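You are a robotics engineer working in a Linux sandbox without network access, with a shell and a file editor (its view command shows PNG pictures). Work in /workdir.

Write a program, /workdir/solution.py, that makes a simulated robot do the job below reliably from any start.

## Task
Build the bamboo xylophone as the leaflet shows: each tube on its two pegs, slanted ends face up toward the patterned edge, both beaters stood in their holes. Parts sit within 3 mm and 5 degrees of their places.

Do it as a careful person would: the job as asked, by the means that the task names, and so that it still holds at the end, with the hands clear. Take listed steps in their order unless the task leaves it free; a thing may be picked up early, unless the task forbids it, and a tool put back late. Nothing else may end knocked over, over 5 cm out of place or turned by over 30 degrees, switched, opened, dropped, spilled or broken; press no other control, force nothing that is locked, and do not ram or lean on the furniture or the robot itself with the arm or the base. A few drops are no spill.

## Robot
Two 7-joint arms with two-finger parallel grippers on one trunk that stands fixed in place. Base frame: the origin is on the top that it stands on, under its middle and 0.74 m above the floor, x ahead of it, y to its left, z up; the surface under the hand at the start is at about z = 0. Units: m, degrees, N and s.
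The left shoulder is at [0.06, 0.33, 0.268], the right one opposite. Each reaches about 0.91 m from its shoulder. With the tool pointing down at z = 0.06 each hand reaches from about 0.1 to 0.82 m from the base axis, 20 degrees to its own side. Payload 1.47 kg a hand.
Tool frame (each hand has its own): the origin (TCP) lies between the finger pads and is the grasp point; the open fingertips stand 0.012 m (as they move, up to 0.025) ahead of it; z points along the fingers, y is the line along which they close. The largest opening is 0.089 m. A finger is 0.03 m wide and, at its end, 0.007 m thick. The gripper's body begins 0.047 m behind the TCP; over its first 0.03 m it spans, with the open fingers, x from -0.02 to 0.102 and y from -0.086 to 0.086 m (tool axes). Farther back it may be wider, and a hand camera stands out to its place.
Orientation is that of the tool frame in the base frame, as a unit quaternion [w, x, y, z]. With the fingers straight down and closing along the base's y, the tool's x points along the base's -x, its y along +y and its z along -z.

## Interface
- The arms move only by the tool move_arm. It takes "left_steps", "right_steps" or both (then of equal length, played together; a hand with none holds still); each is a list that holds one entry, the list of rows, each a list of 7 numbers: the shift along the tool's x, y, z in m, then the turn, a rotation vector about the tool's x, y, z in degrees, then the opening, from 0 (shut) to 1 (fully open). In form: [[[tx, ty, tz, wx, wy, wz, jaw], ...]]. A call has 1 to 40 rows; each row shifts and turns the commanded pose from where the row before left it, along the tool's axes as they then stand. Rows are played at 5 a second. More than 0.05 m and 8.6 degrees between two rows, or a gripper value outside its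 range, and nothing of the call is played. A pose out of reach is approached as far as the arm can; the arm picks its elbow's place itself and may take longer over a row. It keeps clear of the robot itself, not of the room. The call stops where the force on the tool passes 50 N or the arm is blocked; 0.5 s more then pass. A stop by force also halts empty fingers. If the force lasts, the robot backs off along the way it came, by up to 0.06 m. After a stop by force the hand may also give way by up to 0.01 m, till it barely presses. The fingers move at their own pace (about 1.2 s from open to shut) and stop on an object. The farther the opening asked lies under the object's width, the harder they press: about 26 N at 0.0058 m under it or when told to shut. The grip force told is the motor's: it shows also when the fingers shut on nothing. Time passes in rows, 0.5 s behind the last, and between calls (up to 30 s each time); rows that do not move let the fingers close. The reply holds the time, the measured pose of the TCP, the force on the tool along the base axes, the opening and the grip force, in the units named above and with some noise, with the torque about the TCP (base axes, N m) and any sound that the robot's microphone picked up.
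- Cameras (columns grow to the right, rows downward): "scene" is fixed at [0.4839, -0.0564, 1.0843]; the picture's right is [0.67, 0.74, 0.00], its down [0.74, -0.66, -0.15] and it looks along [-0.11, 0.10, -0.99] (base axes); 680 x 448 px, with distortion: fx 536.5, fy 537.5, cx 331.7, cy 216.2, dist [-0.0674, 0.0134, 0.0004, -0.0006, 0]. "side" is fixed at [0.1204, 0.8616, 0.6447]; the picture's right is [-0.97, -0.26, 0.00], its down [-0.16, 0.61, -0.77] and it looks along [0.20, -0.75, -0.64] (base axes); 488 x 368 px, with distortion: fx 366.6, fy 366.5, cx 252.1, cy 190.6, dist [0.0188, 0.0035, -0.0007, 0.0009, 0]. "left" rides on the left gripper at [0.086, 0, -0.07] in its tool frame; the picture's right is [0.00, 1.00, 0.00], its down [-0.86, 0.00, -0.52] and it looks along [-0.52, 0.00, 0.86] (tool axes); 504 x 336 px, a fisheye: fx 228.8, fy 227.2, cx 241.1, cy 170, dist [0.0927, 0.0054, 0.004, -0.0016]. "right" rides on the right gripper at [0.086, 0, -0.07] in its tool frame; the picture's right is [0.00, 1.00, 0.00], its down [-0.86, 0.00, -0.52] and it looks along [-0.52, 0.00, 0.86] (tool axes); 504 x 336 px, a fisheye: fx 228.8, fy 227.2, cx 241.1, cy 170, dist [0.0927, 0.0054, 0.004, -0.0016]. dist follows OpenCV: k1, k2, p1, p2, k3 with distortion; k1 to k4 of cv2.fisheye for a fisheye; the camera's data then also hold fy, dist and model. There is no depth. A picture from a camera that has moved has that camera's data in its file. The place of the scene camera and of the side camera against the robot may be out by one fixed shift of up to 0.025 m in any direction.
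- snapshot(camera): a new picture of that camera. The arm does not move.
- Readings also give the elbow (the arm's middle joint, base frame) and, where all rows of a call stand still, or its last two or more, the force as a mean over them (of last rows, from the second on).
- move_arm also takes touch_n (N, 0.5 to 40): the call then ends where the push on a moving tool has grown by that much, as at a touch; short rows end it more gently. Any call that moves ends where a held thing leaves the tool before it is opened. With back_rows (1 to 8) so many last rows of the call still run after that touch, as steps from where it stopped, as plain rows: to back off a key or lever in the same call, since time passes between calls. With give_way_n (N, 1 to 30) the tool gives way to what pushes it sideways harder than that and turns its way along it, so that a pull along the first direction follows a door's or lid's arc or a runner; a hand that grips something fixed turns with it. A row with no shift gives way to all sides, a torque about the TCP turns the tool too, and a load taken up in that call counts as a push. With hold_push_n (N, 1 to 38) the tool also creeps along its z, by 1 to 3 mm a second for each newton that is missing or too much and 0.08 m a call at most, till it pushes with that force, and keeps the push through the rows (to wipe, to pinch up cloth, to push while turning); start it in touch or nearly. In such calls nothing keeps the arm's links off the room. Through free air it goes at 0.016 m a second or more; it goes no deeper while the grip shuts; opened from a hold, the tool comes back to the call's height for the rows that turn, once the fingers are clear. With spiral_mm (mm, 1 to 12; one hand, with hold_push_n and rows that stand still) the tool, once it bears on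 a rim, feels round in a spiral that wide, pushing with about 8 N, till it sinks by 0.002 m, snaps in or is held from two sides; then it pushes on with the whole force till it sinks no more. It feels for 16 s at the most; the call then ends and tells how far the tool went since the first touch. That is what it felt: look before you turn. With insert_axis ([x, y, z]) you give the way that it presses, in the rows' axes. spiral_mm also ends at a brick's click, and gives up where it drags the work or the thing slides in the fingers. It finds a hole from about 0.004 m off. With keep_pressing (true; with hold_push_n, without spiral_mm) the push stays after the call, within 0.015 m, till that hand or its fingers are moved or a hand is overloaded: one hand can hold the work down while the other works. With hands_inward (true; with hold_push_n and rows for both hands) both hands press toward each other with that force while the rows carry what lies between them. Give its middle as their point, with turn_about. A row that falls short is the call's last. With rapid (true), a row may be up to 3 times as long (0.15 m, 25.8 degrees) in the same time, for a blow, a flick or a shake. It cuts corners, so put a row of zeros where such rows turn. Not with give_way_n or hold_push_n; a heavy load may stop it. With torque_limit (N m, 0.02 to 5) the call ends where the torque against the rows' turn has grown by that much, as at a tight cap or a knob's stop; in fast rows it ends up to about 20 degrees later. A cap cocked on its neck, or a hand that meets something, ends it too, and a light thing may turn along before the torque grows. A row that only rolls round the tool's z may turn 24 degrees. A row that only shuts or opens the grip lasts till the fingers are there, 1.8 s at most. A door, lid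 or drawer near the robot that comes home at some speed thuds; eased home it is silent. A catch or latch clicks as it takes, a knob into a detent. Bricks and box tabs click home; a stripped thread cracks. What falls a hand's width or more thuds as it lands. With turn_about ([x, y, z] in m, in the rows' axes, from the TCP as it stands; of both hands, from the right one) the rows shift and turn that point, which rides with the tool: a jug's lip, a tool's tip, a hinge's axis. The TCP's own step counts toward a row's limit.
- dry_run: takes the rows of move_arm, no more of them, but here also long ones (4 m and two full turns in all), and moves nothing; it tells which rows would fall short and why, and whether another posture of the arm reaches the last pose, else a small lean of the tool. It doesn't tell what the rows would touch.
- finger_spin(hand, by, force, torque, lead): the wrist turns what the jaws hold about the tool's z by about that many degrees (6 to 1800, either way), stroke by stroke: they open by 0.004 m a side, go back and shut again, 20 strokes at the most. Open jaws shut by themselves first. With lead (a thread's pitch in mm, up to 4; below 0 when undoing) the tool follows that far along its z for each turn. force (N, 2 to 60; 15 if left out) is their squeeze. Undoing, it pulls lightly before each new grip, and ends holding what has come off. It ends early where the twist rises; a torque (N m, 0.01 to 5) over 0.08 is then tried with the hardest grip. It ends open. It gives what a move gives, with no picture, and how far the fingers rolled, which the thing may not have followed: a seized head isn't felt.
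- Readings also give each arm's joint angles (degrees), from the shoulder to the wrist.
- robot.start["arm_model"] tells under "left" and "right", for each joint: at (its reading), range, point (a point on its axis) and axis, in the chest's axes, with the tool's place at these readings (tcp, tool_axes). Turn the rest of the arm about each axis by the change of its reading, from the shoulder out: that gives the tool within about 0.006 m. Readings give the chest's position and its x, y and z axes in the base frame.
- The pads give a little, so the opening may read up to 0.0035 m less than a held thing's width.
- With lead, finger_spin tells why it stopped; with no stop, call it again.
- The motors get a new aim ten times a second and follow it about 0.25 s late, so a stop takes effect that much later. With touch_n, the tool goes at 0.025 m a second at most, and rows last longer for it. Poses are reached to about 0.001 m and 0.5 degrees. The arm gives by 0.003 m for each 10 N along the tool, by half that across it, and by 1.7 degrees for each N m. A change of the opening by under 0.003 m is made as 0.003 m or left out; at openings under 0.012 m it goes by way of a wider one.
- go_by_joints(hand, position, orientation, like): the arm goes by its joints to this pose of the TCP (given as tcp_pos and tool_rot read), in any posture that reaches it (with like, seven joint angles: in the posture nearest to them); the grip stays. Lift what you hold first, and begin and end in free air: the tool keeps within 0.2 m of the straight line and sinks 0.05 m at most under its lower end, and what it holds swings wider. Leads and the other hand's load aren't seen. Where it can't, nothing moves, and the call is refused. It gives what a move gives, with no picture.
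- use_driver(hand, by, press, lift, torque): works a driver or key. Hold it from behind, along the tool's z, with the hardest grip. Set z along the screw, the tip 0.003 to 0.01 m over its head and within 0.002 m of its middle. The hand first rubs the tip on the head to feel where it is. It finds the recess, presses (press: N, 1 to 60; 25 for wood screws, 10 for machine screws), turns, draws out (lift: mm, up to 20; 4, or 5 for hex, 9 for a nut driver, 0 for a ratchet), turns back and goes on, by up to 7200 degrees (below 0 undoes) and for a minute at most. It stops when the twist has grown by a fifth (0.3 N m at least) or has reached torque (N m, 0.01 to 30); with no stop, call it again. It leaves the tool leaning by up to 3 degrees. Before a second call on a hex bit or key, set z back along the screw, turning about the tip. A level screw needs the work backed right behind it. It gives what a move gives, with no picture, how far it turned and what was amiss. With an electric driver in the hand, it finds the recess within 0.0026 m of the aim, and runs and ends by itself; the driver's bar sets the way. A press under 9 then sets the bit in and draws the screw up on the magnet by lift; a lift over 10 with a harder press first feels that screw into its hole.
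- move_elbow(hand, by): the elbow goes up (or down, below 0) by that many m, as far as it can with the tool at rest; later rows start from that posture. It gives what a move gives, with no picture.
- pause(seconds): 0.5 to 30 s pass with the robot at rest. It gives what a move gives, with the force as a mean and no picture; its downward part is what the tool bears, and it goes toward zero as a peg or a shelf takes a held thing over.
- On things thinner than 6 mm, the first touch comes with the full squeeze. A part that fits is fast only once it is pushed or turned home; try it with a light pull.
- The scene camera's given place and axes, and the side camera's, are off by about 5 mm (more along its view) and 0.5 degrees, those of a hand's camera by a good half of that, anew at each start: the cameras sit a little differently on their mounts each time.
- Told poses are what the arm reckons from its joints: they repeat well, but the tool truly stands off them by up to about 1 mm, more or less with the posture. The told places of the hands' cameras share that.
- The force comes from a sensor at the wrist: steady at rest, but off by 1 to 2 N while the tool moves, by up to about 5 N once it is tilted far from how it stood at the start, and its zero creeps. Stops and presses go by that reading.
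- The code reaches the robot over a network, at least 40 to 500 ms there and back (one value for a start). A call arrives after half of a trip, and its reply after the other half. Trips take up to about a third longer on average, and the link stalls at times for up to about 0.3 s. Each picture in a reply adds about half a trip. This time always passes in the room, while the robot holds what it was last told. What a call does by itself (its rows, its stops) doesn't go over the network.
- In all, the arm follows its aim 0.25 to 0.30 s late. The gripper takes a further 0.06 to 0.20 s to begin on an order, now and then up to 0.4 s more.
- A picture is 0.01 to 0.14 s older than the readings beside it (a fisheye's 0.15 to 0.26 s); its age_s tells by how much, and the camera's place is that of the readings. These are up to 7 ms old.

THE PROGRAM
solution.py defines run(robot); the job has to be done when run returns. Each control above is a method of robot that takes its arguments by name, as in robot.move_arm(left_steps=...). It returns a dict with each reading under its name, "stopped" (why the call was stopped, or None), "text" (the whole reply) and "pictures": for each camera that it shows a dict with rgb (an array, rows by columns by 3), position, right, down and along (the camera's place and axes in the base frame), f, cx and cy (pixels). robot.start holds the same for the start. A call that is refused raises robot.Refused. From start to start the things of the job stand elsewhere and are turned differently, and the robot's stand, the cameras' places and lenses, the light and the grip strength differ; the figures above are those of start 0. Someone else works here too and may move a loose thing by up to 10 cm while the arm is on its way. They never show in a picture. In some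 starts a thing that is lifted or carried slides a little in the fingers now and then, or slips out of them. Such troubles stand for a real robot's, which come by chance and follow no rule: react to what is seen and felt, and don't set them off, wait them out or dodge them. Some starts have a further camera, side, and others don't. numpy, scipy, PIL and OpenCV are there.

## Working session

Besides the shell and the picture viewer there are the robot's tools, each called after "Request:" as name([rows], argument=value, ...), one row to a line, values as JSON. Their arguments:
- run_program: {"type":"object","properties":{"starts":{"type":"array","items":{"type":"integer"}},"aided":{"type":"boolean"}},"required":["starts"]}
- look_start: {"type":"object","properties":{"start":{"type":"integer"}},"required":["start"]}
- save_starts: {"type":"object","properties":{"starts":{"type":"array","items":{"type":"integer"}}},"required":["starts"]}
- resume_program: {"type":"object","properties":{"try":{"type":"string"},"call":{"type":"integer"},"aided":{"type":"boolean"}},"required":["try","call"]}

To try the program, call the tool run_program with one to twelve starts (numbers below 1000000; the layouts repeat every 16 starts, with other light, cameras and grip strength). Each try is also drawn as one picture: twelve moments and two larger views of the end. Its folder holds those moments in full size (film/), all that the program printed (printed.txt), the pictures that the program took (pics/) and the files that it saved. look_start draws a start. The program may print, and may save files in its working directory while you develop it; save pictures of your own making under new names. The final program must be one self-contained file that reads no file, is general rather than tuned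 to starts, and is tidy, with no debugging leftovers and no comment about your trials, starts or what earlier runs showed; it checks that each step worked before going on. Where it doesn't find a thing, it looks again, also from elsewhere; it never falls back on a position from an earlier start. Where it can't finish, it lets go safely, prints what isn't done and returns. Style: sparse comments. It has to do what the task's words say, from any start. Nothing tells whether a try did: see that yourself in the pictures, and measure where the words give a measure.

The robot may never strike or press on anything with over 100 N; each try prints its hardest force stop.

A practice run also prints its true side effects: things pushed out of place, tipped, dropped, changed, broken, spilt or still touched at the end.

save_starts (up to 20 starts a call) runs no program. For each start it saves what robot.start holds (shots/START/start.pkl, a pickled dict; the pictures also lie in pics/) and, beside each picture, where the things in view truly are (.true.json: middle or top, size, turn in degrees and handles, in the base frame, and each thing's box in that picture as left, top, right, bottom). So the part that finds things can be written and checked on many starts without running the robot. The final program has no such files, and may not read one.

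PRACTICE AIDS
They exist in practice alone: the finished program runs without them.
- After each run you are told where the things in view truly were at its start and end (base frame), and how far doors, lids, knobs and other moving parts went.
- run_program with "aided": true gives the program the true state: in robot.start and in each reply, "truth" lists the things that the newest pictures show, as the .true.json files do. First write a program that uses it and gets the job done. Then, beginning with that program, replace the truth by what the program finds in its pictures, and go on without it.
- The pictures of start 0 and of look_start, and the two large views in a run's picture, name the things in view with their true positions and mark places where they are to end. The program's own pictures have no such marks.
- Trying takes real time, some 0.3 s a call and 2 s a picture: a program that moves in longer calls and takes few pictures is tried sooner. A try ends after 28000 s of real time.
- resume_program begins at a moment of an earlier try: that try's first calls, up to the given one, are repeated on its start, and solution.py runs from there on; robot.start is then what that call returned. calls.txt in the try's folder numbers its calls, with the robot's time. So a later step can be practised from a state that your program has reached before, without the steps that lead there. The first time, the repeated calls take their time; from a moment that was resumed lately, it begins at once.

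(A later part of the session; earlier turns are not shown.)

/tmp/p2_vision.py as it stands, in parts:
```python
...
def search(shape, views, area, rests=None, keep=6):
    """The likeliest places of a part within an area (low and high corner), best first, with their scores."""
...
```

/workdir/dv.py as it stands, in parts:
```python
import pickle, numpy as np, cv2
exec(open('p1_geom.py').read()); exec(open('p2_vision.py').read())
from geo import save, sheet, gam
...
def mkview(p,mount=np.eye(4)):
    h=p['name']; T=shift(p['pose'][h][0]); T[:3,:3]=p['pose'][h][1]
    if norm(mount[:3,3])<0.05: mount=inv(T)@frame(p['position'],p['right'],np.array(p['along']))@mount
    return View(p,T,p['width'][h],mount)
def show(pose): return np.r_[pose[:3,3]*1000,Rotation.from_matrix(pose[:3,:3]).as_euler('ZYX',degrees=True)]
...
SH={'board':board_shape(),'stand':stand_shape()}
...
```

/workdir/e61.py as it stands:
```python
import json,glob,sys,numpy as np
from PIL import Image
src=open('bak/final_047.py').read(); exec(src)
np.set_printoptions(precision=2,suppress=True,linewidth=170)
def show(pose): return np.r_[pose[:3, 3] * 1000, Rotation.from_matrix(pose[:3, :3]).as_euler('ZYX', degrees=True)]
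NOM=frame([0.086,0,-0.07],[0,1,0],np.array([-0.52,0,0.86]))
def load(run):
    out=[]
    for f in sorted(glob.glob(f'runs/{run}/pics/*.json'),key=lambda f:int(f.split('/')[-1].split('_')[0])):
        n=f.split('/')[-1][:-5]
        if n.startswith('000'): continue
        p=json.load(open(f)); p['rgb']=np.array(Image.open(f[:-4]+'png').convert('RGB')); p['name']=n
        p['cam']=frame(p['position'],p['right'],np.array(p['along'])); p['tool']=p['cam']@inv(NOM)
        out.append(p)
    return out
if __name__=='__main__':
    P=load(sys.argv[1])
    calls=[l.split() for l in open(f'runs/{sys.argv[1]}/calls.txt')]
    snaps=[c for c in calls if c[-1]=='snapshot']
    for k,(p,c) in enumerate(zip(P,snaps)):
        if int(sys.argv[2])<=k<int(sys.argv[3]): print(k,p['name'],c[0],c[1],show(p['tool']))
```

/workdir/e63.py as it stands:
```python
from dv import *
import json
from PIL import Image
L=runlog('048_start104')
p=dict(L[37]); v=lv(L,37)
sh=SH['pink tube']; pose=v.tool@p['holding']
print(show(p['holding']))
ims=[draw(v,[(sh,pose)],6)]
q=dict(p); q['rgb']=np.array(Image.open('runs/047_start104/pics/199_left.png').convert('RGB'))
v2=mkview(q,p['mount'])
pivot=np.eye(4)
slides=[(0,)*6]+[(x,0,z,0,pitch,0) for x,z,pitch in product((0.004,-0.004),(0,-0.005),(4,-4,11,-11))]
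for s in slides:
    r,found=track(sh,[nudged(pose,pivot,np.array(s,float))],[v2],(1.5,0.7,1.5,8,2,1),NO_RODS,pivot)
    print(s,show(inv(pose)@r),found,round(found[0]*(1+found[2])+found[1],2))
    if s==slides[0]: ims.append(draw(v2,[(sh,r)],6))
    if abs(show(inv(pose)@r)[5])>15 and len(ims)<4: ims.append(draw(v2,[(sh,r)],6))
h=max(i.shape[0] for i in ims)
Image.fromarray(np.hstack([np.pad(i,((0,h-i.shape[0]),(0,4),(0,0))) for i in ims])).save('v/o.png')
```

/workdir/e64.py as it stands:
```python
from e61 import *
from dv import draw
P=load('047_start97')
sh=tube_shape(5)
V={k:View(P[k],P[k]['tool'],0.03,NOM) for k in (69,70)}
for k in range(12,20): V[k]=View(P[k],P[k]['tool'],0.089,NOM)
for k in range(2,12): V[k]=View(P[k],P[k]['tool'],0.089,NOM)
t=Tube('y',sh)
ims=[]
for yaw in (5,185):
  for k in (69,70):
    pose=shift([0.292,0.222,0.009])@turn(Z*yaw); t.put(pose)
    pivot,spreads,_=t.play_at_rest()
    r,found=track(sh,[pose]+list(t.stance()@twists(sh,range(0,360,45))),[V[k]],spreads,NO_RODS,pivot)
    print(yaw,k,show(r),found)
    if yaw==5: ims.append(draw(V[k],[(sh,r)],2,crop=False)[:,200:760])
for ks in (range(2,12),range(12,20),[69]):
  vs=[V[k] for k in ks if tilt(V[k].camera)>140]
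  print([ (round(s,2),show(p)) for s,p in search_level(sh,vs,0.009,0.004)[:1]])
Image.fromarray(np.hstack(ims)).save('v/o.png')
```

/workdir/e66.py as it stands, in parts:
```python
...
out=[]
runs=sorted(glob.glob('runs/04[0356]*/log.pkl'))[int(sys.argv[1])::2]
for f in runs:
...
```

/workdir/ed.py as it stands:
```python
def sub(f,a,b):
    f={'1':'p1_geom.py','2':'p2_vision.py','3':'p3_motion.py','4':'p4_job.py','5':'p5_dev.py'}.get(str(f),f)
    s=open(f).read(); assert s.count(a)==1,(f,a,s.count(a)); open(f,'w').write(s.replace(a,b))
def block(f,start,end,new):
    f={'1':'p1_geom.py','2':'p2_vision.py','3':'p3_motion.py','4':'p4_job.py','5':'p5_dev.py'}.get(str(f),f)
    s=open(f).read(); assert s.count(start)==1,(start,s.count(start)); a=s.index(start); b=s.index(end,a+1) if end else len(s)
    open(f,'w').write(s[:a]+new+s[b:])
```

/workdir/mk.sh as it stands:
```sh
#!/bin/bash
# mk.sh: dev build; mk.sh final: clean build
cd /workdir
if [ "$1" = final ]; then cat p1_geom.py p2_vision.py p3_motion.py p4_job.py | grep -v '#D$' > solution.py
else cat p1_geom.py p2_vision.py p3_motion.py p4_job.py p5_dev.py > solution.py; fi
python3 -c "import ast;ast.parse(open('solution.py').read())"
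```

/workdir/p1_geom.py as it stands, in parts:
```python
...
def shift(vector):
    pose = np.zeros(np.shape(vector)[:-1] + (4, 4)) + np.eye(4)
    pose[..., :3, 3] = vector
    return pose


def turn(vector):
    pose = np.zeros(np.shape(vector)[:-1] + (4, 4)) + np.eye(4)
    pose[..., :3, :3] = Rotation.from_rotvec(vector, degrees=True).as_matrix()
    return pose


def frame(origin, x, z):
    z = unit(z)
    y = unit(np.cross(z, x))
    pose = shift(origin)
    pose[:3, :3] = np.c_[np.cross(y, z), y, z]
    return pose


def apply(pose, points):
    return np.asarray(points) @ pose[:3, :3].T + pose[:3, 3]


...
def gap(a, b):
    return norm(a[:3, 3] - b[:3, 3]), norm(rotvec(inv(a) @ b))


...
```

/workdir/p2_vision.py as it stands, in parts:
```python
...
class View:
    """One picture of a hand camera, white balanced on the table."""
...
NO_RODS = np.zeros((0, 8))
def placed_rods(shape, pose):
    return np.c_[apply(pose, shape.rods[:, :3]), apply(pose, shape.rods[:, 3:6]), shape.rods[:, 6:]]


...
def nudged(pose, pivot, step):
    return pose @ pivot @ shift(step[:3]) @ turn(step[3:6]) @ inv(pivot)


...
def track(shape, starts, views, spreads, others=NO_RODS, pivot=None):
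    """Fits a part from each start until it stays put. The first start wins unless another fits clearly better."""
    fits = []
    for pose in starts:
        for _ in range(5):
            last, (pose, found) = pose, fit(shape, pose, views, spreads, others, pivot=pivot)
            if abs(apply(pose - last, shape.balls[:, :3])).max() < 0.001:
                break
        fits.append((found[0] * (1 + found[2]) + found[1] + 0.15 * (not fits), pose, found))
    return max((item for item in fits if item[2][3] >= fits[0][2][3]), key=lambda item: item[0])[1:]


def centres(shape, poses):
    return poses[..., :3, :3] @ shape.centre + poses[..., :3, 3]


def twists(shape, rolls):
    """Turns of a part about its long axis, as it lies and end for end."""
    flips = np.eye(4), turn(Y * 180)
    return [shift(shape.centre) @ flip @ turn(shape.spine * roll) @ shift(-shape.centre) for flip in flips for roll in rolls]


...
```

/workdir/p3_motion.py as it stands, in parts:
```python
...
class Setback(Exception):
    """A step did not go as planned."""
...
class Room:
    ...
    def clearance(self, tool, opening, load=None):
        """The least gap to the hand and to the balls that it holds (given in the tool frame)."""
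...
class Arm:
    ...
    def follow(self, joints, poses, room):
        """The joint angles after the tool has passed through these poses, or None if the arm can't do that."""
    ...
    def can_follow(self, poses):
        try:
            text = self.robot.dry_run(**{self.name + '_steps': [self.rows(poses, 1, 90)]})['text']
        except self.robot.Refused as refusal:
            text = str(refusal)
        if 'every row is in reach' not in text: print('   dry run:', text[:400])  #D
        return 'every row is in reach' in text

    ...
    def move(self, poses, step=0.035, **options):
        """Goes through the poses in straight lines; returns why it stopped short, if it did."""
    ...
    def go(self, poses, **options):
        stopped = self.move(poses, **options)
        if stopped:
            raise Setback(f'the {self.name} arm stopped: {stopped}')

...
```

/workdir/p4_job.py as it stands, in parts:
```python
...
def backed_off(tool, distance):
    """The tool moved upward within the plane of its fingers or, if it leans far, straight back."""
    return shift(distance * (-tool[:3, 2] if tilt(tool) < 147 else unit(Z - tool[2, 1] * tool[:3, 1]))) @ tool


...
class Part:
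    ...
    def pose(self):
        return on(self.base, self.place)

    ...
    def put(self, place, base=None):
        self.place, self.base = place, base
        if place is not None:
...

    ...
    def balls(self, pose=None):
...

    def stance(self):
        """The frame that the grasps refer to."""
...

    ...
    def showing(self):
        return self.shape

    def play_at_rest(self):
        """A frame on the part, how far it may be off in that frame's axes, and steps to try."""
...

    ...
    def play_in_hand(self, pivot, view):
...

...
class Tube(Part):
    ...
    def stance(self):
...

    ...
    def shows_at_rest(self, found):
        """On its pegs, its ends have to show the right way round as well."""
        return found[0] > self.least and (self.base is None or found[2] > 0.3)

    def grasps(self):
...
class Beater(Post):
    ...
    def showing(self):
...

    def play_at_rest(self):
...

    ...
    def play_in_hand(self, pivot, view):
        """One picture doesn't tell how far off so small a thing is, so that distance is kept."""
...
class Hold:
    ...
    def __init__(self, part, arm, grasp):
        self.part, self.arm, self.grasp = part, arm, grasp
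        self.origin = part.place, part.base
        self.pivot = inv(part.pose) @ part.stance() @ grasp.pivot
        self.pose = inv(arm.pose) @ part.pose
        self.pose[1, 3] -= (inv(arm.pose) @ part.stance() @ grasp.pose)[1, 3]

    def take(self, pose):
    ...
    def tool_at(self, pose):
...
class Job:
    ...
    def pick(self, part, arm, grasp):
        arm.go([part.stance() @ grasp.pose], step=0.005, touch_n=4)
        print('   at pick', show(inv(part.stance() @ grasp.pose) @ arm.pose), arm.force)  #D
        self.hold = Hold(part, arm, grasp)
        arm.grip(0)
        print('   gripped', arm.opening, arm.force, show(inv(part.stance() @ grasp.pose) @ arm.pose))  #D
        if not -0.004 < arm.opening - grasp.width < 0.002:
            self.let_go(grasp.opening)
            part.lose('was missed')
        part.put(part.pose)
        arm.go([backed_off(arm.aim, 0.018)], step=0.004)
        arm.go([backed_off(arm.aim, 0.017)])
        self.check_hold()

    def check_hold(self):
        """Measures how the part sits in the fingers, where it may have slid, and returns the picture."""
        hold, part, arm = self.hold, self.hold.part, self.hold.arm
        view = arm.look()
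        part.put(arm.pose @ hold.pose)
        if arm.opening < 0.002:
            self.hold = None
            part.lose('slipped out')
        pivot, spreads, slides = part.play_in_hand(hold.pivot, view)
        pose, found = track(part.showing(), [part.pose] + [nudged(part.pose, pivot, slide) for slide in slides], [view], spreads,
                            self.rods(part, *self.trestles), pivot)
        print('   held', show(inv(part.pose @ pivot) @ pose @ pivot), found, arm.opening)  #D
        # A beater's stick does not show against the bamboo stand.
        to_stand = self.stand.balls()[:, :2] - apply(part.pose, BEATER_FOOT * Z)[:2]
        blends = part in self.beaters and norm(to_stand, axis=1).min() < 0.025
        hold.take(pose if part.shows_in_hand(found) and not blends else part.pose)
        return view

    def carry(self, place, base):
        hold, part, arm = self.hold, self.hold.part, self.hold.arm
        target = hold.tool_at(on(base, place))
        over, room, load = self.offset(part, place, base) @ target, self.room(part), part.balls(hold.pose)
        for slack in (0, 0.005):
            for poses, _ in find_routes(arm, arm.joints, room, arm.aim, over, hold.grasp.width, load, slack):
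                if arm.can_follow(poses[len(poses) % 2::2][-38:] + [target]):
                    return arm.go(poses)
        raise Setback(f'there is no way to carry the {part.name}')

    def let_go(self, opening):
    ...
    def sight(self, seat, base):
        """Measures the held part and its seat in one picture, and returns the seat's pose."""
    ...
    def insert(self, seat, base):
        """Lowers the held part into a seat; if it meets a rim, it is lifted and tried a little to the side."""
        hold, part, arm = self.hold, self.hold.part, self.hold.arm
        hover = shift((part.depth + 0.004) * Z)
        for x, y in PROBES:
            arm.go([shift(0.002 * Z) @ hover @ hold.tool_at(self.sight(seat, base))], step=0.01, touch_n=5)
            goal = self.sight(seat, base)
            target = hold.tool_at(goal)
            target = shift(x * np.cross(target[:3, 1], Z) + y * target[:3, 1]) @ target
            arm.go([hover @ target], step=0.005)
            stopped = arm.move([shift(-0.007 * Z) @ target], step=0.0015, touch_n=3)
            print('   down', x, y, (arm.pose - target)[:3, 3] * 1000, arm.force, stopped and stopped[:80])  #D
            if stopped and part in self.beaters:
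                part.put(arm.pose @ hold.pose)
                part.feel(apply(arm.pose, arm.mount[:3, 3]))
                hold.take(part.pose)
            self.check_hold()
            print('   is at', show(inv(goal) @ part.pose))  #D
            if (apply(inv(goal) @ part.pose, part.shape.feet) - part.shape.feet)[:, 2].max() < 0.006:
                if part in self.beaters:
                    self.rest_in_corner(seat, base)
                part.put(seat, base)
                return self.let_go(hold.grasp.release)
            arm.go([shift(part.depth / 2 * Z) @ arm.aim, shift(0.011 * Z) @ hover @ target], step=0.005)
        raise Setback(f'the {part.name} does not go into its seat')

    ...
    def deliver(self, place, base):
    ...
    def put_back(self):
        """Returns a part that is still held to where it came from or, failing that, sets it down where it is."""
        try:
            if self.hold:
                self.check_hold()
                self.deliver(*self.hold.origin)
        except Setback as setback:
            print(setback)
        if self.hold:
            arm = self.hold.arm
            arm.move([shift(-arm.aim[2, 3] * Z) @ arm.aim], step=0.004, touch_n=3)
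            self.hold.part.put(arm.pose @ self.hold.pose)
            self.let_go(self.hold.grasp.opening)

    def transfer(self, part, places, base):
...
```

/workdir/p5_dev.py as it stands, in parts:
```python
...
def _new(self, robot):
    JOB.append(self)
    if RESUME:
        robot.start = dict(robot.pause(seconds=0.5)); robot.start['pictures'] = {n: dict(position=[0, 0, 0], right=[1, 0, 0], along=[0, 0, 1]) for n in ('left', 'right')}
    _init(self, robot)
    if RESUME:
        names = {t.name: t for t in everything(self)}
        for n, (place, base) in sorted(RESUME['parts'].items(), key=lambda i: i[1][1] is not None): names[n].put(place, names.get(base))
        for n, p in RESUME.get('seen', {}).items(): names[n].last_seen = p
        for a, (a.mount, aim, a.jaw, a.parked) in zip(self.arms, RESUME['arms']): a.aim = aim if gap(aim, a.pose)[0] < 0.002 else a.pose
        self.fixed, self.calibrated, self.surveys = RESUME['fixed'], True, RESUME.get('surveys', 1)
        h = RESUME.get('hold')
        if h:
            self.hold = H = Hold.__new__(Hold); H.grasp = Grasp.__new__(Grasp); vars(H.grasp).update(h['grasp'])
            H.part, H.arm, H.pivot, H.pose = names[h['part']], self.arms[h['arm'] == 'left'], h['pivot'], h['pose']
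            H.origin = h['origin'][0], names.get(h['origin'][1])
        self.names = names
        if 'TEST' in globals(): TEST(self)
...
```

View /workdir/v/o.png

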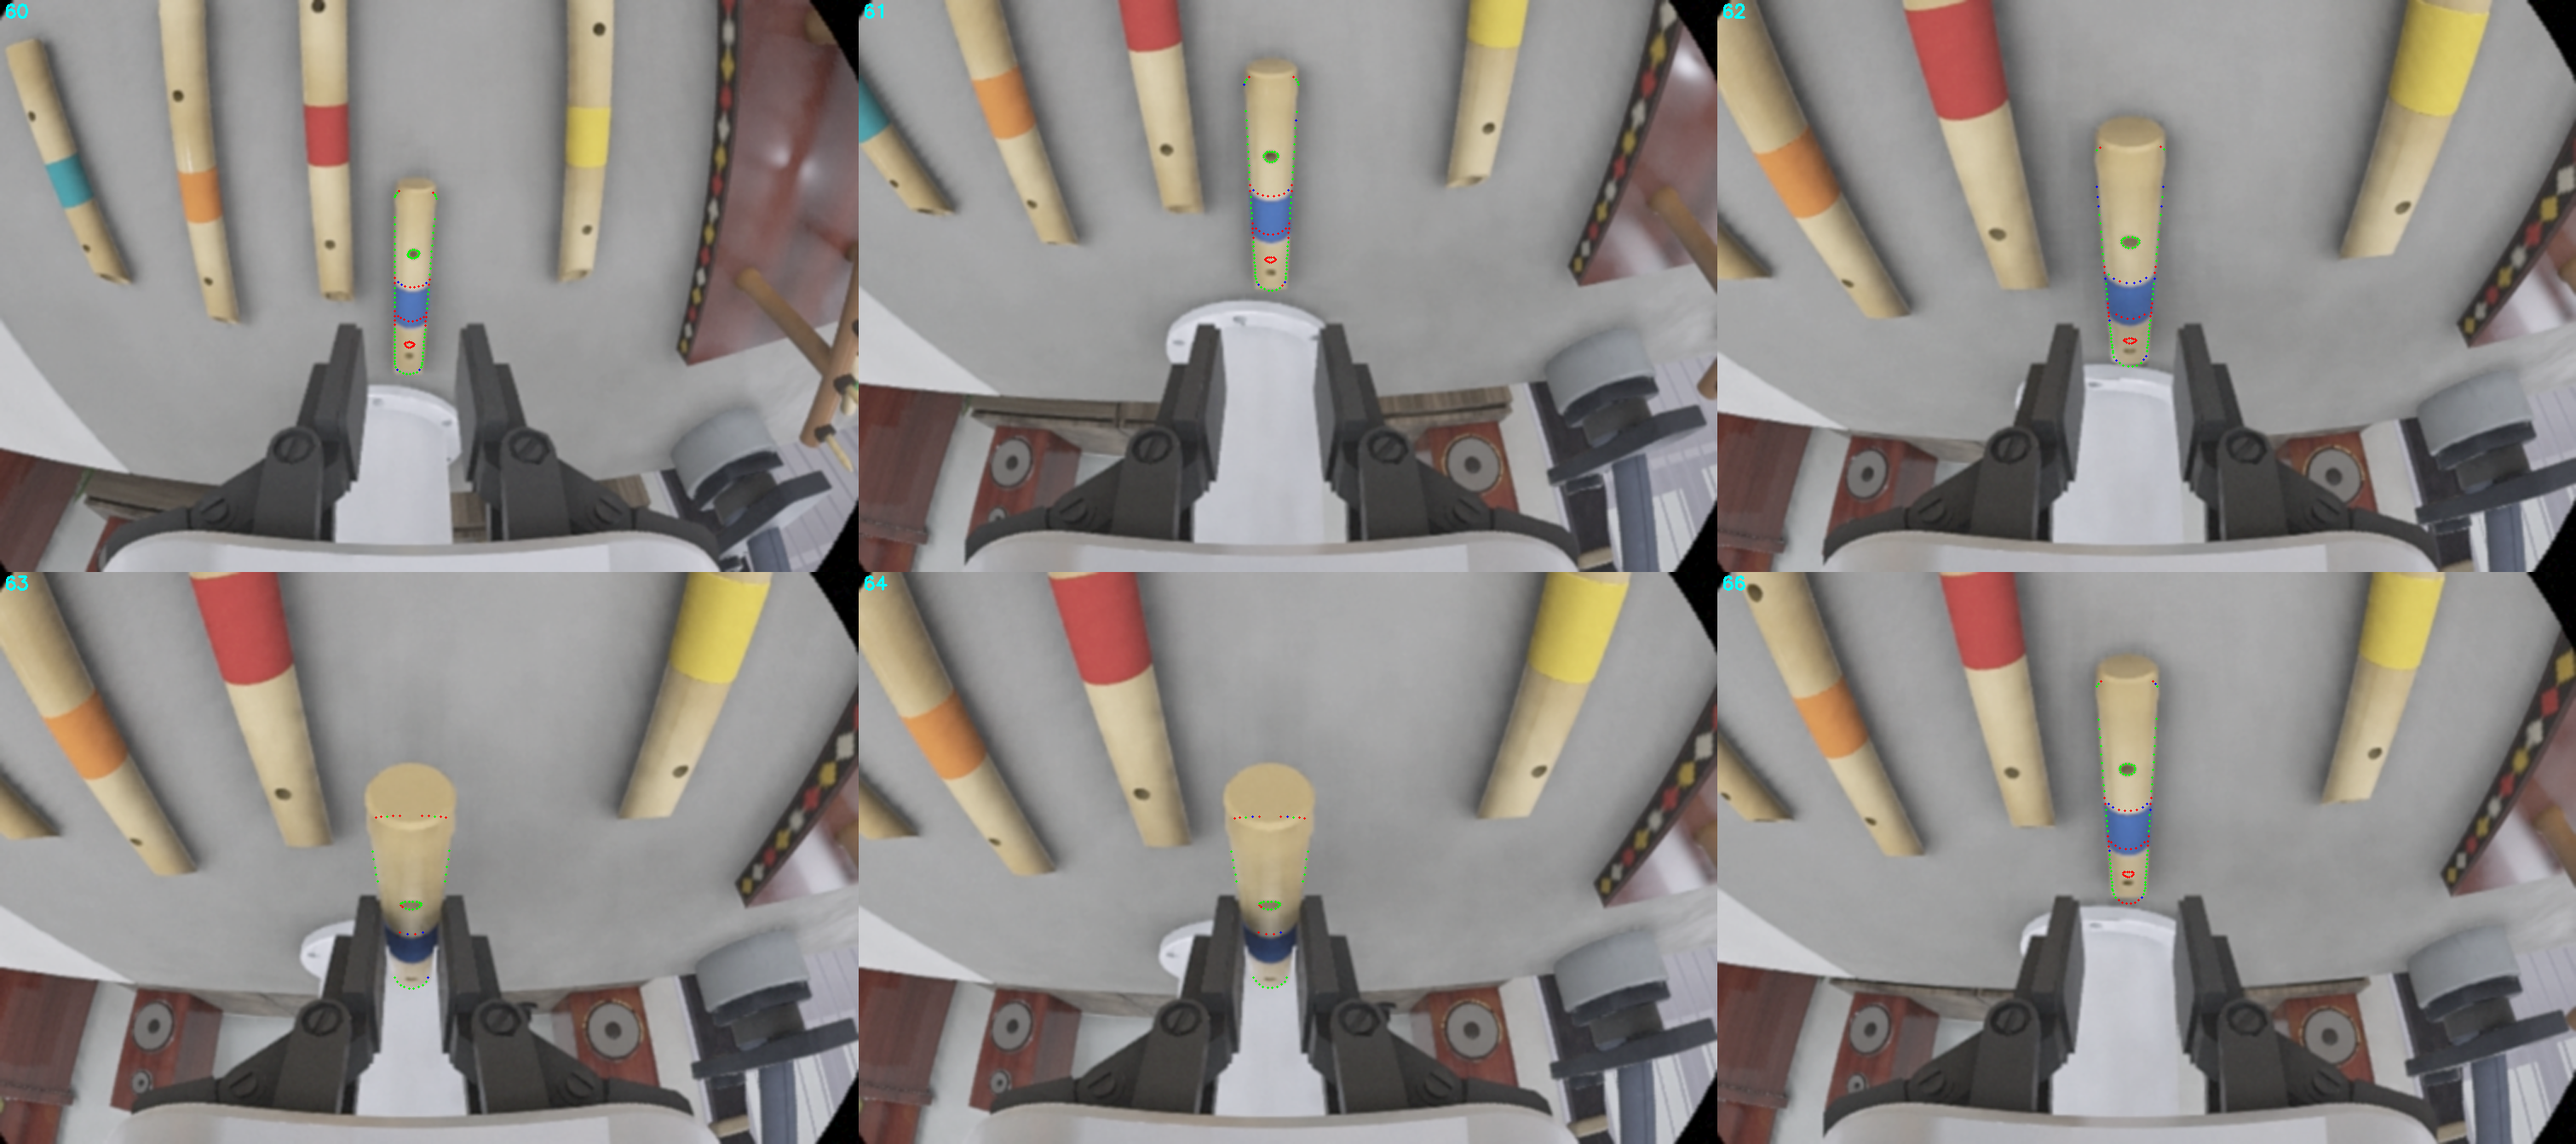

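```bash
cd /workdir && cat > ed1.py <<'E'
from ed import *
sub(4,"""        return found[0] > self.least and (self.base is None or found[2] > 0.3)
""","""        return min(found[0], found[3]) > self.least and (self.base is None or found[2] > 0.3)

    def shows_in_hand(self, found):
        return found[3] > self.least
""")
sub(4,"""    def check_hold(self):
""","""    def check_hold(self, strict=True):
""")
sub(4,"""        hold.take(pose if part.shows_in_hand(found) and not blends else part.pose)
        return view
""","""        if part.shows_in_hand(found) and not blends:
            hold.take(pose)
        elif strict and part in self.tubes:
            raise Setback(f'the {part.name} does not sit in the fingers as it should')
        return view

    def has_room(self, tool):
        \"\"\"Whether the hand that holds a part can go straight to a pose that is near by.\"\"\"
        arm, room = self.hold.arm, self.room(self.hold.part)
        return room.clearance(tool, self.hold.grasp.width) > -0.004 and arm.follow(arm.joints, [tool], room) is not None

    def tool_for(self, pose):
        \"\"\"The tool pose that brings the held part to a pose. Where a slide makes the hand lean, it needs room for that.\"\"\"
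        tool = self.hold.tool_at(pose)
        if gap(self.hold.arrival, tool)[1] > 4 and not self.has_room(tool):
            raise Setback(f'the {self.hold.part.name} has slid too far in the fingers')
        return tool
""")
sub(4,"""                if arm.can_follow(poses[len(poses) % 2::2][-38:] + [target]):
""","""                if arm.can_follow(poses[len(poses) % 2::2][-38:] + [target]):
                    hold.arrival = over
""")
sub(4,"""        self.origin = part.place, part.base
""","""        self.origin, self.arrival = (part.place, part.base), arm.aim
""")
sub(4,"""        self.check_hold()
        target = hold.tool_at(place)
""","""        self.check_hold(strict=False)
        target = self.tool_for(place)
""")
sub(4,"hover @ hold.tool_at(self.sight(seat, base))","hover @ self.tool_for(self.sight(seat, base))")
sub(4,"""            target = hold.tool_at(goal)
""","""            target = self.tool_for(goal)
""")
sub(4,"""            self.check_hold()
            print('   is at'""","""            self.check_hold(strict=False)
            print('   is at'""")
sub(4,"""        try:
            if self.hold:
                self.check_hold()
                self.deliver(*self.hold.origin)
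        except Setback as setback:
            print(setback)
        if self.hold:
""","""        for lift in (0, 0.03, 0.03):
            try:
                if self.hold:
                    higher = shift(lift * Z) @ self.hold.arm.aim
                    if lift and self.has_room(higher):
                        self.hold.arm.go([higher], step=0.005, touch_n=5)
                    self.check_hold(strict=False)
                    self.deliver(*self.hold.origin)
            except Setback as setback:
                print(setback)
        if self.hold:
""")
sub(5,"H.origin = h['origin'][0], names.get(h['origin'][1])","H.origin = h['origin'][0], names.get(h['origin'][1]); H.arrival = H.arm.aim")
E
python3 ed1.py && ./mk.sh && grep -n "def put_back" -A 24 p4_job.py
```

```text
735:    def put_back(self):
736-        """Returns a part that is still held to where it came from or, failing that, sets it down where it is."""
737-        for lift in (0, 0.03, 0.03):
738-            try:
739-                if self.hold:
740-                    higher = shift(lift * Z) @ self.hold.arm.aim
741-                    if lift and self.has_room(higher):
742-                        self.hold.arm.go([higher], step=0.005, touch_n=5)
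743-                    self.check_hold(strict=False)
744-                    self.deliver(*self.hold.origin)
745-            except Setback as setback:
746-                print(setback)
747-        if self.hold:
748-            arm = self.hold.arm
749-            arm.move([shift(-arm.aim[2, 3] * Z) @ arm.aim], step=0.004, touch_n=3)
750-            self.hold.part.put(arm.pose @ self.hold.pose)
751-            self.let_go(self.hold.grasp.opening)
752-
753-    def transfer(self, part, places, base):
754-        for arm, grasp, way, top, place in islice(self.plans(part, places, base), 12):
755-            if self.approach(part, arm, grasp, way, top):
756-                self.failed.append((part, arm, grasp))
757-                self.pick(part, arm, grasp)
758-                self.deliver(place, base)
759-                if part.base is base:
```

```bash
cd /workdir && cat > ed1.py <<'E'
from ed import *
block(4,"    def put_back(self):","    def transfer(self",'''    def put_back(self):
        """Returns a part that is still held to where it came from, if need be from higher up, or else sets it down where it is."""
        for lift in (0, 0.03, 0.03):
            if not self.hold:
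                return
            arm = self.hold.arm
            try:
                if lift and self.has_room(shift(lift * Z) @ arm.aim):
                    arm.go([shift(lift * Z) @ arm.aim], step=0.005, touch_n=5)
                self.check_hold(strict=False)
                self.deliver(*self.hold.origin)
            except Setback as setback:
                print(setback)
        if self.hold:
            arm.move([shift(-arm.aim[2, 3] * Z) @ arm.aim], step=0.004, touch_n=3)
            self.hold.part.put(arm.pose @ self.hold.pose)
            self.let_go(self.hold.grasp.opening)

''')
E
python3 ed1.py && ./mk.sh
cat > e68.py <<'E'
# does the filter in track change decisions for beaters and trestles?
import sys,glob,pickle,re
src=''.join(l for f in ('p1_geom.py','p2_vision.py','p3_motion.py','p4_job.py') for l in open(f) if not l.rstrip().endswith('#D'))
src=src.replace("    return max((item for item in fits if","    FITS[:]=fits\n    return max((item for item in fits if")
from dv import mkview,show,SH
FITS=[]
exec(src)
np.set_printoptions(precision=2,suppress=True,linewidth=170)
runs=sorted(glob.glob('runs/04[0356]*/log.pkl'))[int(sys.argv[1])::2]
n=0
for f in runs:
    L=pickle.load(open(f,'rb')); cur=None
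    for line in open(f[:-7]+'dev.txt'):
        if line.startswith('=='): cur=' '.join(line.split()[1:3])
        m=re.search(r'\[pic (\d+)[^\]]*\]\s+(held|check \w+ \w+) \[([^\]]*)\] \[([^\]]*)\]',line)
        if not m: continue
        v=np.array(m.group(3).split(),float); k=int(m.group(1)); p=L[k]
        if max(abs(v[:3]).max(),abs(v[3:]).max())<2.5: continue
        h=p['name']; T=shift(p['pose'][h][0]); T[:3,:3]=p['pose'][h][1]; view=View(p,T,p['width'][h],p['mount'])
        name=cur if m.group(2)=='held' else m.group(2)[6:]
        part=(Tube if 'tube' in name else Beater if 'beater' in name else Trestle)(name,SH[name])
        others=np.vstack([NO_RODS]+[placed_rods(SH[a],q) for a,q in p['parts'].items() if q is not None and a!=name and a not in('board','stand') and not ('trestle' in a and m.group(2)=='held')])
        if m.group(2)=='held':
            part.put(T@p['holding'])
            piv=inv(part.pose)@frame(centres(part.shape,part.pose),np.cross(T[:3,1],part.pose[:3,2]),part.pose[:3,2])
            pivot,spreads,steps=part.play_in_hand(piv,view); starts=[part.pose]+[nudged(part.pose,pivot,s) for s in steps]
        else:
            if p['parts'][name] is None: continue
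            part.put(p['parts'][name]); pivot,spreads,steps=part.play_at_rest(); starts=[part.pose]+[nudged(part.pose,pivot,s) for s in steps]
            if 'tube' in name: starts+=list(part.stance()@twists(part.shape,range(0,360,45)))
        new,fn=track(part.showing(),starts,[view],spreads,others,pivot); _,old,fo=max(FITS,key=lambda i:i[0]); n+=1
        if abs(apply(new-old,part.shape.balls[:,:3])).max()>0.0012 or gap(new,old)[1]>5:
            print(f[5:16],k,name,m.group(2)[:5],'\n   old',show(inv(part.pose@pivot)@old@pivot),fo,'\n   new',show(inv(part.pose@pivot)@new@pivot),fn)
print(n)
E
export OMP_NUM_THREADS=1 OPENBLAS_NUM_THREADS=1; time (python3 e68.py 0 > v/a.txt & python3 e68.py 1 > v/b.txt; wait); cat v/a.txt v/b.txt | cut -c1-150; python3 e63.py | head -3
```

```text
043_start67 92 beater 1 held 
   old [ 0.18 -0.09  0.81  0.88 -8.92 -1.  ] [0.42 0.79 0.   0.58] 
   new [ 0.06  0.07  0.    0.29  2.43 -0.26] [0.18 0.8  0.38 0.75]
045_start10 122 beater 1 held 
   old [ 0.06 -0.08  0.   -2.21  3.91  2.79] [0.13 0.81 0.11 0.64] 
   new [ 0.1  -0.    0.    0.06  1.78 -0.06] [0.   0.8  0.33 0.71]
046_start86 36 pink tube held 
   old [ 0.62  1.31  0.73  1.21 -0.7   3.  ] [0.58 0.68 0.73 0.76] 
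   new [-0.18  0.33  0.52  0.13  0.27  0.18] [0.42 0.67 0.82 0.82]
97
045_start73 113 red tube check 
   old [  0.17   0.37  -0.17  -0.13  -0.24 -16.12] [0.96 0.34 0.76 0.65] 
   new [ 0.15  0.51 -0.47 -0.04  0.03 -1.22] [0.96 0.   0.86 0.91]
045_start84 107 beater 1 held 
   old [ 0.05 -0.19  0.01 -0.3  -8.16  0.34] [0.78 0.79 0.12 0.63] 
   new [-0.12 -0.17  0.   -0.18  2.23  0.17] [0.53 0.79 0.38 0.74]
88
[  0.92   0.05  26.16   0.44  30.22 179.1 ]
(0, 0, 0, 0, 0, 0) [ 0.47 -0.07 -1.57  0.32 -3.29  1.26] [0.25 0.   0.91 0.91] 0.48
(0.004, 0, 0, 0, 4, 0) [ 0.47 -0.07 -1.57  0.32 -3.29  1.26] [0.25 0.   0.91 0.91] 0.48
real	0m36.117s
user	1m8.621s
sys	0m1.568s
```

```bash
cd /workdir && cat >> e63.py <<'E'
r,found=track(sh,[nudged(pose,pivot,np.array(s,float)) for s in slides],[v2],(1.5,0.7,1.5,8,2,1),NO_RODS,pivot); print('all',show(inv(pose)@r),found)
for n in (202,207,210,213,217,221,224,228,231,235,239,242,245,250,253,256,260,263,267,271,274,277,281):
    q['rgb']=np.array(Image.open(f'runs/047_start104/pics/{n}_left.png').convert('RGB')); v2=mkview(q,p['mount'])
    r,found=track(sh,[nudged(r,pivot,np.array(s,float)) for s in slides],[v2],(1.5,0.7,1.5,8,2,1),NO_RODS,pivot); print(n,show(inv(pose)@r),found)
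E
python3 e63.py | tail -24; sed -i "s#bak/final_047.py#bak/cur_final.py#" e61.py; cat p1_geom.py p2_vision.py p3_motion.py p4_job.py | grep -v '#D$' > bak/cur_final.py; python3 e64.py | head -4; cat rs.py; cat sab.py | head -40; grep -n "== yellow" -A 12 runs/048_start104/dev.txt | cut -c1-160
```

```text
all [ 0.47 -0.07 -1.57  0.32 -3.29  1.26] [0.25 0.   0.91 0.91]
202 [ 0.45 -0.03 -1.58  0.27 -3.28  0.76] [0.25 0.   0.91 0.91]
207 [ 0.44 -0.05 -1.59  0.3  -3.26  0.47] [0.25 0.   0.91 0.91]
210 [ 0.41 -0.05 -1.57  0.28 -3.25  0.79] [0.25 0.   0.93 0.93]
213 [ 0.46 -0.04 -1.53  0.25 -3.25  0.07] [0.25 0.   0.91 0.91]
217 [ 0.38 -0.04 -1.58  0.28 -3.22  0.96] [0.25 0.   0.93 0.93]
221 [ 0.41 -0.04 -1.57  0.23 -3.22  0.71] [0.25 0.   0.91 0.91]
224 [ 0.43 -0.05 -1.57  0.24 -3.23  0.69] [0.   0.   0.91 0.91]
228 [ 0.5  -0.07 -1.56  0.28 -3.26  0.5 ] [0.25 0.   0.89 0.89]
231 [ 0.33 -0.01 -1.59  0.24 -3.19  0.73] [0.25 0.   0.91 0.91]
235 [ 0.43 -0.04 -1.58  0.24 -3.23  0.39] [0.25 0.   0.91 0.91]
239 [ 0.41 -0.05 -1.58  0.27 -3.24  0.57] [0.25 0.   0.91 0.91]
242 [ 0.49 -0.07 -1.56  0.28 -3.25  0.2 ] [0.25 0.   0.91 0.91]
245 [ 0.43 -0.01 -1.54  0.22 -3.22  0.83] [0.   0.   0.91 0.91]
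250 [ 0.13 -0.05 -1.06  0.12 -0.09  0.43] [0.43 0.68 0.93 0.9 ]
253 [ 0.    0.04 -1.07  0.05 -0.02  0.4 ] [0.43 0.68 0.93 0.9 ]
256 [ 0.12 -0.04 -1.03  0.2  -0.14  0.18] [0.5  0.26 0.93 0.77]
260 [ 0.24 -0.1  -0.96  0.25 -0.14  2.64] [0.5  0.32 0.89 0.75]
263 [-0.   -0.02 -0.96  0.25  0.08  0.97] [0.5  0.32 0.93 0.79]
267 [ 0.13 -0.05 -1.01  0.27 -0.13  0.55] [0.5  0.32 0.93 0.79]
271 [ 0.29 -0.08 -1.02  0.29 -0.26 -0.29] [0.5  0.32 0.93 0.79]
274 [ 0.09 -0.09 -0.91  0.35  0.05 -0.11] [0.5  0.32 0.91 0.77]
277 [ 0.13 -0.05 -1.02  0.31 -0.1   0.85] [0.5  0.26 0.93 0.77]
281 [ 0.47 -0.07 -0.94  0.31 -0.28  0.56] [0.5  0.05 0.93 0.7 ]
5 69 [ 291.17  225.61    7.25 -174.63    0.16   -0.59] [0.94 0.91 0.64 0.92]
5 70 [294.43 226.07   8.4    5.44  -0.08   1.27] [0.38 0.   0.05 0.07]
185 69 [ 291.17  225.61    7.25 -174.63    0.16   -0.59] [0.94 0.91 0.64 0.92]
185 70 [ 294.1   226.06    8.03 -174.56   -0.13   -0.  ] [0.44 0.   0.   0.06]
# rs.py RUN CALL [test.py]: dev solution.py that resumes with the job's state at that call
import sys,pickle,base64,os,numpy as np
run,call=sys.argv[1],int(sys.argv[2]); d=f'runs/{run}'
if os.path.exists(d+'/states.pkl'):
    S=pickle.load(open(d+'/states.pkl','rb')); st=dict(S[call],fixed=S['fixed'],call=call)
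else:
    st=pickle.load(open(d+'/made.pkl','rb')); st['call']=call
src=''.join(open(f).read() for f in ('p1_geom.py','p2_vision.py','p3_motion.py','p4_job.py'))
src+="\n\nimport pickle, base64\nRESUME = pickle.loads(base64.b64decode('%s'))\n"%base64.b64encode(pickle.dumps(st)).decode()
if len(sys.argv)>3: src+=open(sys.argv[3]).read()
open('solution.py','w').write(src+open('p5_dev.py').read())

DROPS, CARRY = {}, []
_carry = Job.carry
def _carry2(self, place, base):
    name = self.hold.part.name
    if name in DROPS: CARRY.append(DROPS.pop(name))
    return _carry(self, place, base)
Job.carry = _carry2
_play = Arm.play
def _play2(self, rows, **options):
    if not CARRY: return _play(self, rows, **options)
    frac = CARRY.pop(); k = min(int(frac * len(rows)), len(rows) - 1)
    rows = rows[:k] + [r[:6] + [0.4] for r in rows[k:k + 2]]
    _play(self, rows); _play(self, [[0] * 6 + [0.4]] * 2); _play(self, [[0] * 7])
    print('DROP %s at %.2f z %.3f' % (JOB[0].hold.part.name, frac, self.pose[2, 3]))
    return 'the held thing left the tool'
Arm.play = _play2
_run2 = run
def run(robot):
    rng = np.random.default_rng(int(np.asarray(robot.start['pictures']['left']['rgb'], np.int64).sum()) + SEED)
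    for names, p in ((['trestle 1', 'trestle 2'], P[0]), ([n + ' tube' for n in NAMES[:4]], P[1]), ([n + ' tube' for n in NAMES[4:8]], P[1]), (['beater 1', 'beater 2'], P[2])):
        if rng.random() < p: DROPS[rng.choice(names)] = rng.uniform(0, 1)
    print(DROPS)
    _run2(robot)
_seat = Job.seat
def _seat2(self, part):
    if P[1] < 0 and part in self.tubes:
        if P[2] > 0: return
        raise SystemExit
    return _seat(self, part)
Job.seat = _seat2
_todo = Job.to_do
Job.to_do = lambda self: [p for p in _todo(self) if not (P[1] < 0 and p in self.tubes)]
_init3 = Job.__init__
def _init4(self, robot):
    _init3(self, robot); self.tries = iter(range(26 if P[1] < 0 else 30))
Job.__init__ = _init4
167:== yellow tube 476.7 588.8
168-   options 20 20
169-   plan True right [  0.   -0.   19.3  -0.    0.  180. ] 2.01 [ 79.6    7.56   0.65  84.47  -0.1   87.98 137.  ] [51.92 28.3   1.4  90.06 -0.37 61.22 52.83]
170-   [pic 69 c327 t=610]   check yellow tube [-0.19  0.11 -0.3  -0.19 -0.31  0.03] [0.94 0.91 0.93] [-0.01  0.22 -0.3 ]
171-   [pic 70 c330 t=614]   check yellow tube [-0.22 -0.05 -0.04  0.01 -0.01  0.63] [0.94 0.91 0.93] [-0.16  0.15 -0.04]
172-   at pick [ 0.22  0.26 -0.15 -0.05 -0.09  0.01] [-0.6 -0.8  0.1]
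173-   gripped 0.0181 [-0.7 -0.8  0.1] [ 0.34  0.46 -0.15 -0.05 -0.13 -0.15]
174-   [pic 71 c337 t=624]   held [-0.08  0.11  0.11 -0.29 -0.05  0.19] [0.88 0.91 0.91] 0.0181
175-   [pic 72 c341 t=631]   held [ 0.02  0.07 -0.12  0.05 -0.04 -0.1 ] [0.93 0.91 0.93] 0.0181
176-   base board 7 [-0.89  0.29  0.26 -0.13 -0.14 -0.06] [0.81 0.44 0.73]
177-   align [ 0.07  0.43 34.16  0.25  0.17 -0.23]
178-   [pic 73 c344 t=635]   held [-0.    0.01 -0.06  0.03  0.   -0.21] [0.92 0.89 0.93] 0.0181
179-   base board 7 [ 0.19  0.19  0.08 -0.04 -0.04 -0.02] [0.82 0.5  0.68]
```

```bash
cd /workdir && cat > t15.py <<'E'

ONCE = {'off': 1, 'roll': 1}
_pick = Job.pick
def _pick2(self, part, arm, grasp):
    if part.name.startswith('yellow') and ONCE.pop('off', 0):
        part.put(part.pose @ shift(0.05 * X)); print('INJECT off-centre')
        arm.go([backed_off(part.stance() @ grasp.pose, 0.015)])
    return _pick(self, part, arm, grasp)
Job.pick = _pick2
_sight = Job.sight
def _sight2(self, seat, base):
    r = _sight(self, seat, base)
    if self.hold.part.name.startswith('orange') and ONCE.pop('roll', 0):
        print('INJECT roll'); self.hold.take(self.hold.part.pose @ turn(X * 50))
    return r
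Job.sight = _sight2
_seat = Job.seat
def _seat2(self, part):
    if part.name.startswith('red'): raise SystemExit
    return _seat(self, part)
Job.seat = _seat2
E
grep -n "== yellow" -B 4 runs/048_start104/dev.txt | cut -c1-100
```

```text
163-   is at [ 0.53 -0.54  0.1  -0.02 -0.05 -0.27]
164-   [pic 68 c318 t=589]   base board 7 [-0.84 -0.04 -0.43 -0.08 -0.21  0.02] [0.82 0.52 0.74]
165-   base board 0 [ 0.49 -0.35  0.2   0.03  0.08  0.05] [0.62 0.   0.  ]
166-   check green tube [-0.1  -0.88  0.2  -0.09 -0.51 -0.68] [0.94 0.79 0.93] [-0.09 -0.88  0.2 ]
167:== yellow tube 476.7 588.8
```

```bash
cd /workdir && python3 rs.py 048_start104 318 t15.py
```

```text
(no output)
```

Request:
resume_program(try="048_start104", call=318, aided=false)

```text
start 104: the program ran to its end; ended at 886 s after 166 calls; force stops 0; side effects: none; picture: runs/049_start104/film.png
truly, at the start (base frame, m): xylophone board middle [0.42, 0.111, 0.009], turned 91.0 degrees; trestle middle [0.365, -0.261, 0.07], turned -88.0 degrees; beater middle [0.363, -0.137, 0.063], turned -88.0 degrees; trestle middle [0.413, -0.26, 0.07], turned -88.0 degrees; beater middle [0.411, -0.135, 0.063], turned -88.0 degrees; pink banded bamboo tube middle [0.197, 0.474, 0.009], turned 74.0 degrees; purple banded bamboo tube middle [0.219, -0.046, 0.009], turned -2.0 degrees; blue banded bamboo tube middle [0.295, 0.312, 0.009], turned -110.0 degrees; teal banded bamboo tube middle [0.312, 0.533, 0.009], turned -93.0 degrees; green banded bamboo tube middle [0.192, -0.194, 0.009], turned -68.0 degrees; yellow banded bamboo tube middle [0.147, 0.174, 0.009], turned 33.0 degrees; orange banded bamboo tube middle [0.346, 0.608, 0.009], turned 75.0 degrees; red banded bamboo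 tube middle [0.319, 0.385, 0.009], turned -99.0 degrees; trestle stand middle [0.389, -0.247, 0.009], turned -88.0 degrees; lantern leaflet middle [0.551, -0.28, 0.133], turned 90.0 degrees; xylophone leaflet middle [0.559, 0.48, 0.133], turned -90.0 degrees
truly, at the end (base frame, m): xylophone board middle [0.42, 0.11, 0.009], turned 91.0 degrees; trestle middle [0.46, 0.112, 0.07], turned 84.0 degrees; beater middle [0.363, -0.137, 0.063], turned -88.0 degrees; trestle middle [0.38, 0.111, 0.07], turned 97.0 degrees; beater middle [0.411, -0.135, 0.063], turned -88.0 degrees; pink banded bamboo tube middle [0.421, 0.012, 0.066], turned 91.0 degrees; purple banded bamboo tube middle [0.42, 0.04, 0.074], turned 91.0 degrees; blue banded bamboo tube middle [0.42, 0.068, 0.082], turned 91.0 degrees; teal banded bamboo tube middle [0.421, 0.095, 0.09], turned 91.0 degrees; green banded bamboo tube middle [0.42, 0.123, 0.098], turned 91.0 degrees; yellow banded bamboo tube middle [0.42, 0.151, 0.106], turned 91.0 degrees; orange banded bamboo tube middle [0.42, 0.181, 0.114], turned 91.0 degrees; red banded bamboo tube middle [0.319, 0.385, 0.009], turned -99.0 degrees; grooved post middle [0.715, 0.275, 0.073], turned 90.0 degrees; spindle middle [0.715, 0.235, 0.047], turned 90.0 degrees; lantern base middle [0.7, 0.1, 0.011], turned 90.0 degrees
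INJECT off-centre
the yellow tube does not sit in the fingers as it should; looking again
the yellow tube did not stay where it was put
INJECT roll
cpu 21 pics 38
```

```bash
cd /workdir && ./mk.sh; ls runs | tail -2; grep -v "^   check\|^   base" $(ls -d runs/049*)/dev.txt | sed 's/\(\s*\[pic [^]]*\]\)\+\s*\(\[pic[^]]*\]\)/\2/' | cut -c1-170 | head -90
```

```text
048_start104
049_start104
   off [ 0.85 -1.92  0.64  0.12 -0.11 -0.34] None
[pic 5 c343 t=634]   base board 7 [-0.52  0.64  0.07  0.08 -0.03  0.01] [0.85 0.55 0.68 0.72]
== yellow tube 618.9 634.2
   options 20 20
   plan True right [  0.   -0.   19.3  -0.    0.  180. ] 2.02 [ 78.91   7.51   1.41  84.57  -0.12  87.86 137.  ] [51.39 28.03  2.1  90.51 -0.59 60.85 52.9 ] height 0.16
   [pic 6 c350 t=652]   check yellow tube [ 0.09  0.29 -0.54 -0.3  -0.56  0.79] [0.94 0.91 0.93 0.96] [ 0.29  0.09 -0.54]
   [pic 7 c353 t=658]   check yellow tube [-0.2  -0.07  0.12  0.01  0.23 -0.28] [0.95 0.91 0.93 0.97] [-0.17  0.12  0.12]
INJECT off-centre
   at pick [ 0.42 -0.61  0.15 -0.15  0.28 -0.24] [-0.5 -0.7  0.3]
   gripped 0.0181 [-0.5 -0.6  0.5] [ 0.45 -0.47  0.15 -0.15  0.12 -0.19]
   [pic 8 c361 t=669]   held [-1.26  0.17  0.79 -0.15 -2.19  0.25] [0.22 0.11 0.17 0.12] 0.0181
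the yellow tube does not sit in the fingers as it should; looking again
   [pic 9 c363 t=671]   held [-0.74 -0.03  1.93 -0.69 -4.65 -1.63] [0.25 0.06 0.03 0.04] 0.0181
   [pic 10 c367 t=675]   held [ 0.42 -0.27  3.88 -1.12 -9.46  0.54] [0.29 0.09 0.07 0.07] 0.0181
   laid [ 0.86 -0.65  0.01 -0.   -0.16  0.05] [-0.5 -0.9  1. ]
   [pic 11 c372 t=685]   check yellow tube [-45.64   0.19   4.1  179.9    0.43 -99.12] [0.89 0.   0.31 0.53] [-24.73  38.37   4.03]
the yellow tube did not stay where it was put
[pic 19 c400 t=734]   base board 7 [-0.99 -0.48 -0.05 -0.   -0.03  0.01] [0.84 0.47 0.7  0.73]
   candidates yellow tube [(np.float64(0.96), array([146.95, 175.82,  10.1 , 122.1 ,  -2.36,   9.57])), (np.float64(0.96), array([147.52, 175.15,  11.6 , 122.25,  -1.14, 
[pic 23 c417 t=769]   located yellow tube 0.98 [148.3  174.05   9.02 -57.03  -0.27   1.68] tilt 2 [0.99 0.98 0.9  0.96]
== yellow tube 768.7 743.4
   options 40 40
   plan True right [  6.55   0.    22.32 180.   -15.   180.  ] 2.02 [ 69.34  -2.83   5.17 100.2   11.96  72.88 -51.  ] [  45.56   39.96    5.05   69.91    7.08   81.47 -1
   [pic 24 c425 t=786]   check yellow tube [-0.41 -0.63 -0.34  0.02 -0.16 -2.33] [0.95 0.91 0.84 0.94] [-0.75 -0.   -0.34]
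   [pic 25 c428 t=791]   check yellow tube [ 0.12  0.33 -0.23  0.03 -0.27 -0.08] [0.95 0.91 0.82 0.94] [ 0.34  0.08 -0.22]
   at pick [ 0.58  0.03  0.67  0.12 -0.07  0.01] [-0.3 -0.6 -0.3]
   gripped 0.0181 [-0.5 -0.6 -0.1] [ 0.52  0.2   0.45  0.12 -0.07  0.01]
   [pic 26 c435 t=801]   held [-0.42  0.05 -0.05 -0.22 -0.17 -0.07] [0.88 0.91 0.75 0.87] 0.0181
   [pic 27 c439 t=808]   held [ 0.02 -0.07 -0.02 -0.13  0.04 -0.34] [0.92 0.91 0.69 0.88] 0.0181
   align [ 0.02  0.03 35.29 -0.22 -0.01 -0.55]
   [pic 28 c442 t=812]   held [-0.02 -0.01  0.08 -0.02  0.03  0.07] [0.92 0.86 0.69 0.85] 0.0181
   align [ 0.16  0.28 26.46 -0.25  0.    0.12]
   down 0.0 0.0 [0.67 0.08 0.16] [-0.2 -0.6  0.4] stopped in row 19 (right hand): the force on the tool changed by as much as was 
   [pic 29 c446 t=820]   held [-0.1  -0.    0.04 -0.   -0.03 -0.57] [0.92 0.89 0.69 0.87] 0.0181
   is at [ 0.71  0.14  0.19 -0.25 -0.14 -0.46]
   [pic 30 c450 t=826]   base board 8 [ 0.14 -0.01  0.05  0.04  0.01 -0.03] [0.83 0.5  0.6  0.7 ]
== orange tube 825.6 743.4
   options 18 18
   plan True left [  0.   -0.   19.3  -0.    0.  180. ] 0.72 [-45.44 -14.8    1.12 109.02   0.33  85.76 -60.  ] [-19.94 -14.46  41.68 138.55  11.36  53.05  14.35] height 
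   [pic 31 c459 t=842]   check orange tube [-0.24  0.01 -0.1   0.16 -0.29  0.47] [0.95 0.91 0.92 0.97] [-0.23  0.07 -0.1 ]
   [pic 32 c462 t=847]   check orange tube [-0.13  0.02 -0.06 -0.    0.03 -0.09] [0.95 0.89 0.92 0.95] [-0.12  0.05 -0.06]
   at pick [ 0.01 -0.6  -0.35  0.17 -0.04 -0.31] [0.4 0.1 0.5]
   gripped 0.0181 [0.1 0.2 0.3] [-0.16 -0.45 -0.35  0.17  0.26  0.08]
   [pic 33 c469 t=857]   held [ 0.23  0.25 -0.17 -0.22 -0.3   1.51] [0.95 0.91 0.85 0.94] 0.0181
   [pic 34 c473 t=865]   held [-0.15  0.11  0.25  0.11  0.24 -0.29] [0.95 0.89 0.91 0.95] 0.0181
   align [ 0.11 -0.34 35.77  0.05 -0.19  0.12]
INJECT roll
   [pic 35 c476 t=870]   held [ 0.28  0.18 -0.12 -0.25 -0.18 50.48] [0.77 0.89 0.79 0.86] 0.0181
   align [ -0.02  -1.27  26.51  -0.42   0.22 -50.33]
   down 0.0 0.0 [ 0.43  0.48 -0.62] [ 0.5 -0.2  0.8] stopped in row 20 (left hand): the force on the tool changed by as much as was a
   [pic 36 c480 t=880]   held [-0.08 -0.06  0.19 -0.02  0.17 -0.55] [0.95 0.86 0.91 0.94] 0.0181
   is at [ 0.55  0.41 -0.43 -0.05 -0.28  0.5 ]
   [pic 37 c484 t=886]   base board 9 [-0.45  0.18 -0.36 -0.21 -0.03  0.1 ] [0.72 0.55 0.66 0.7 ]
```

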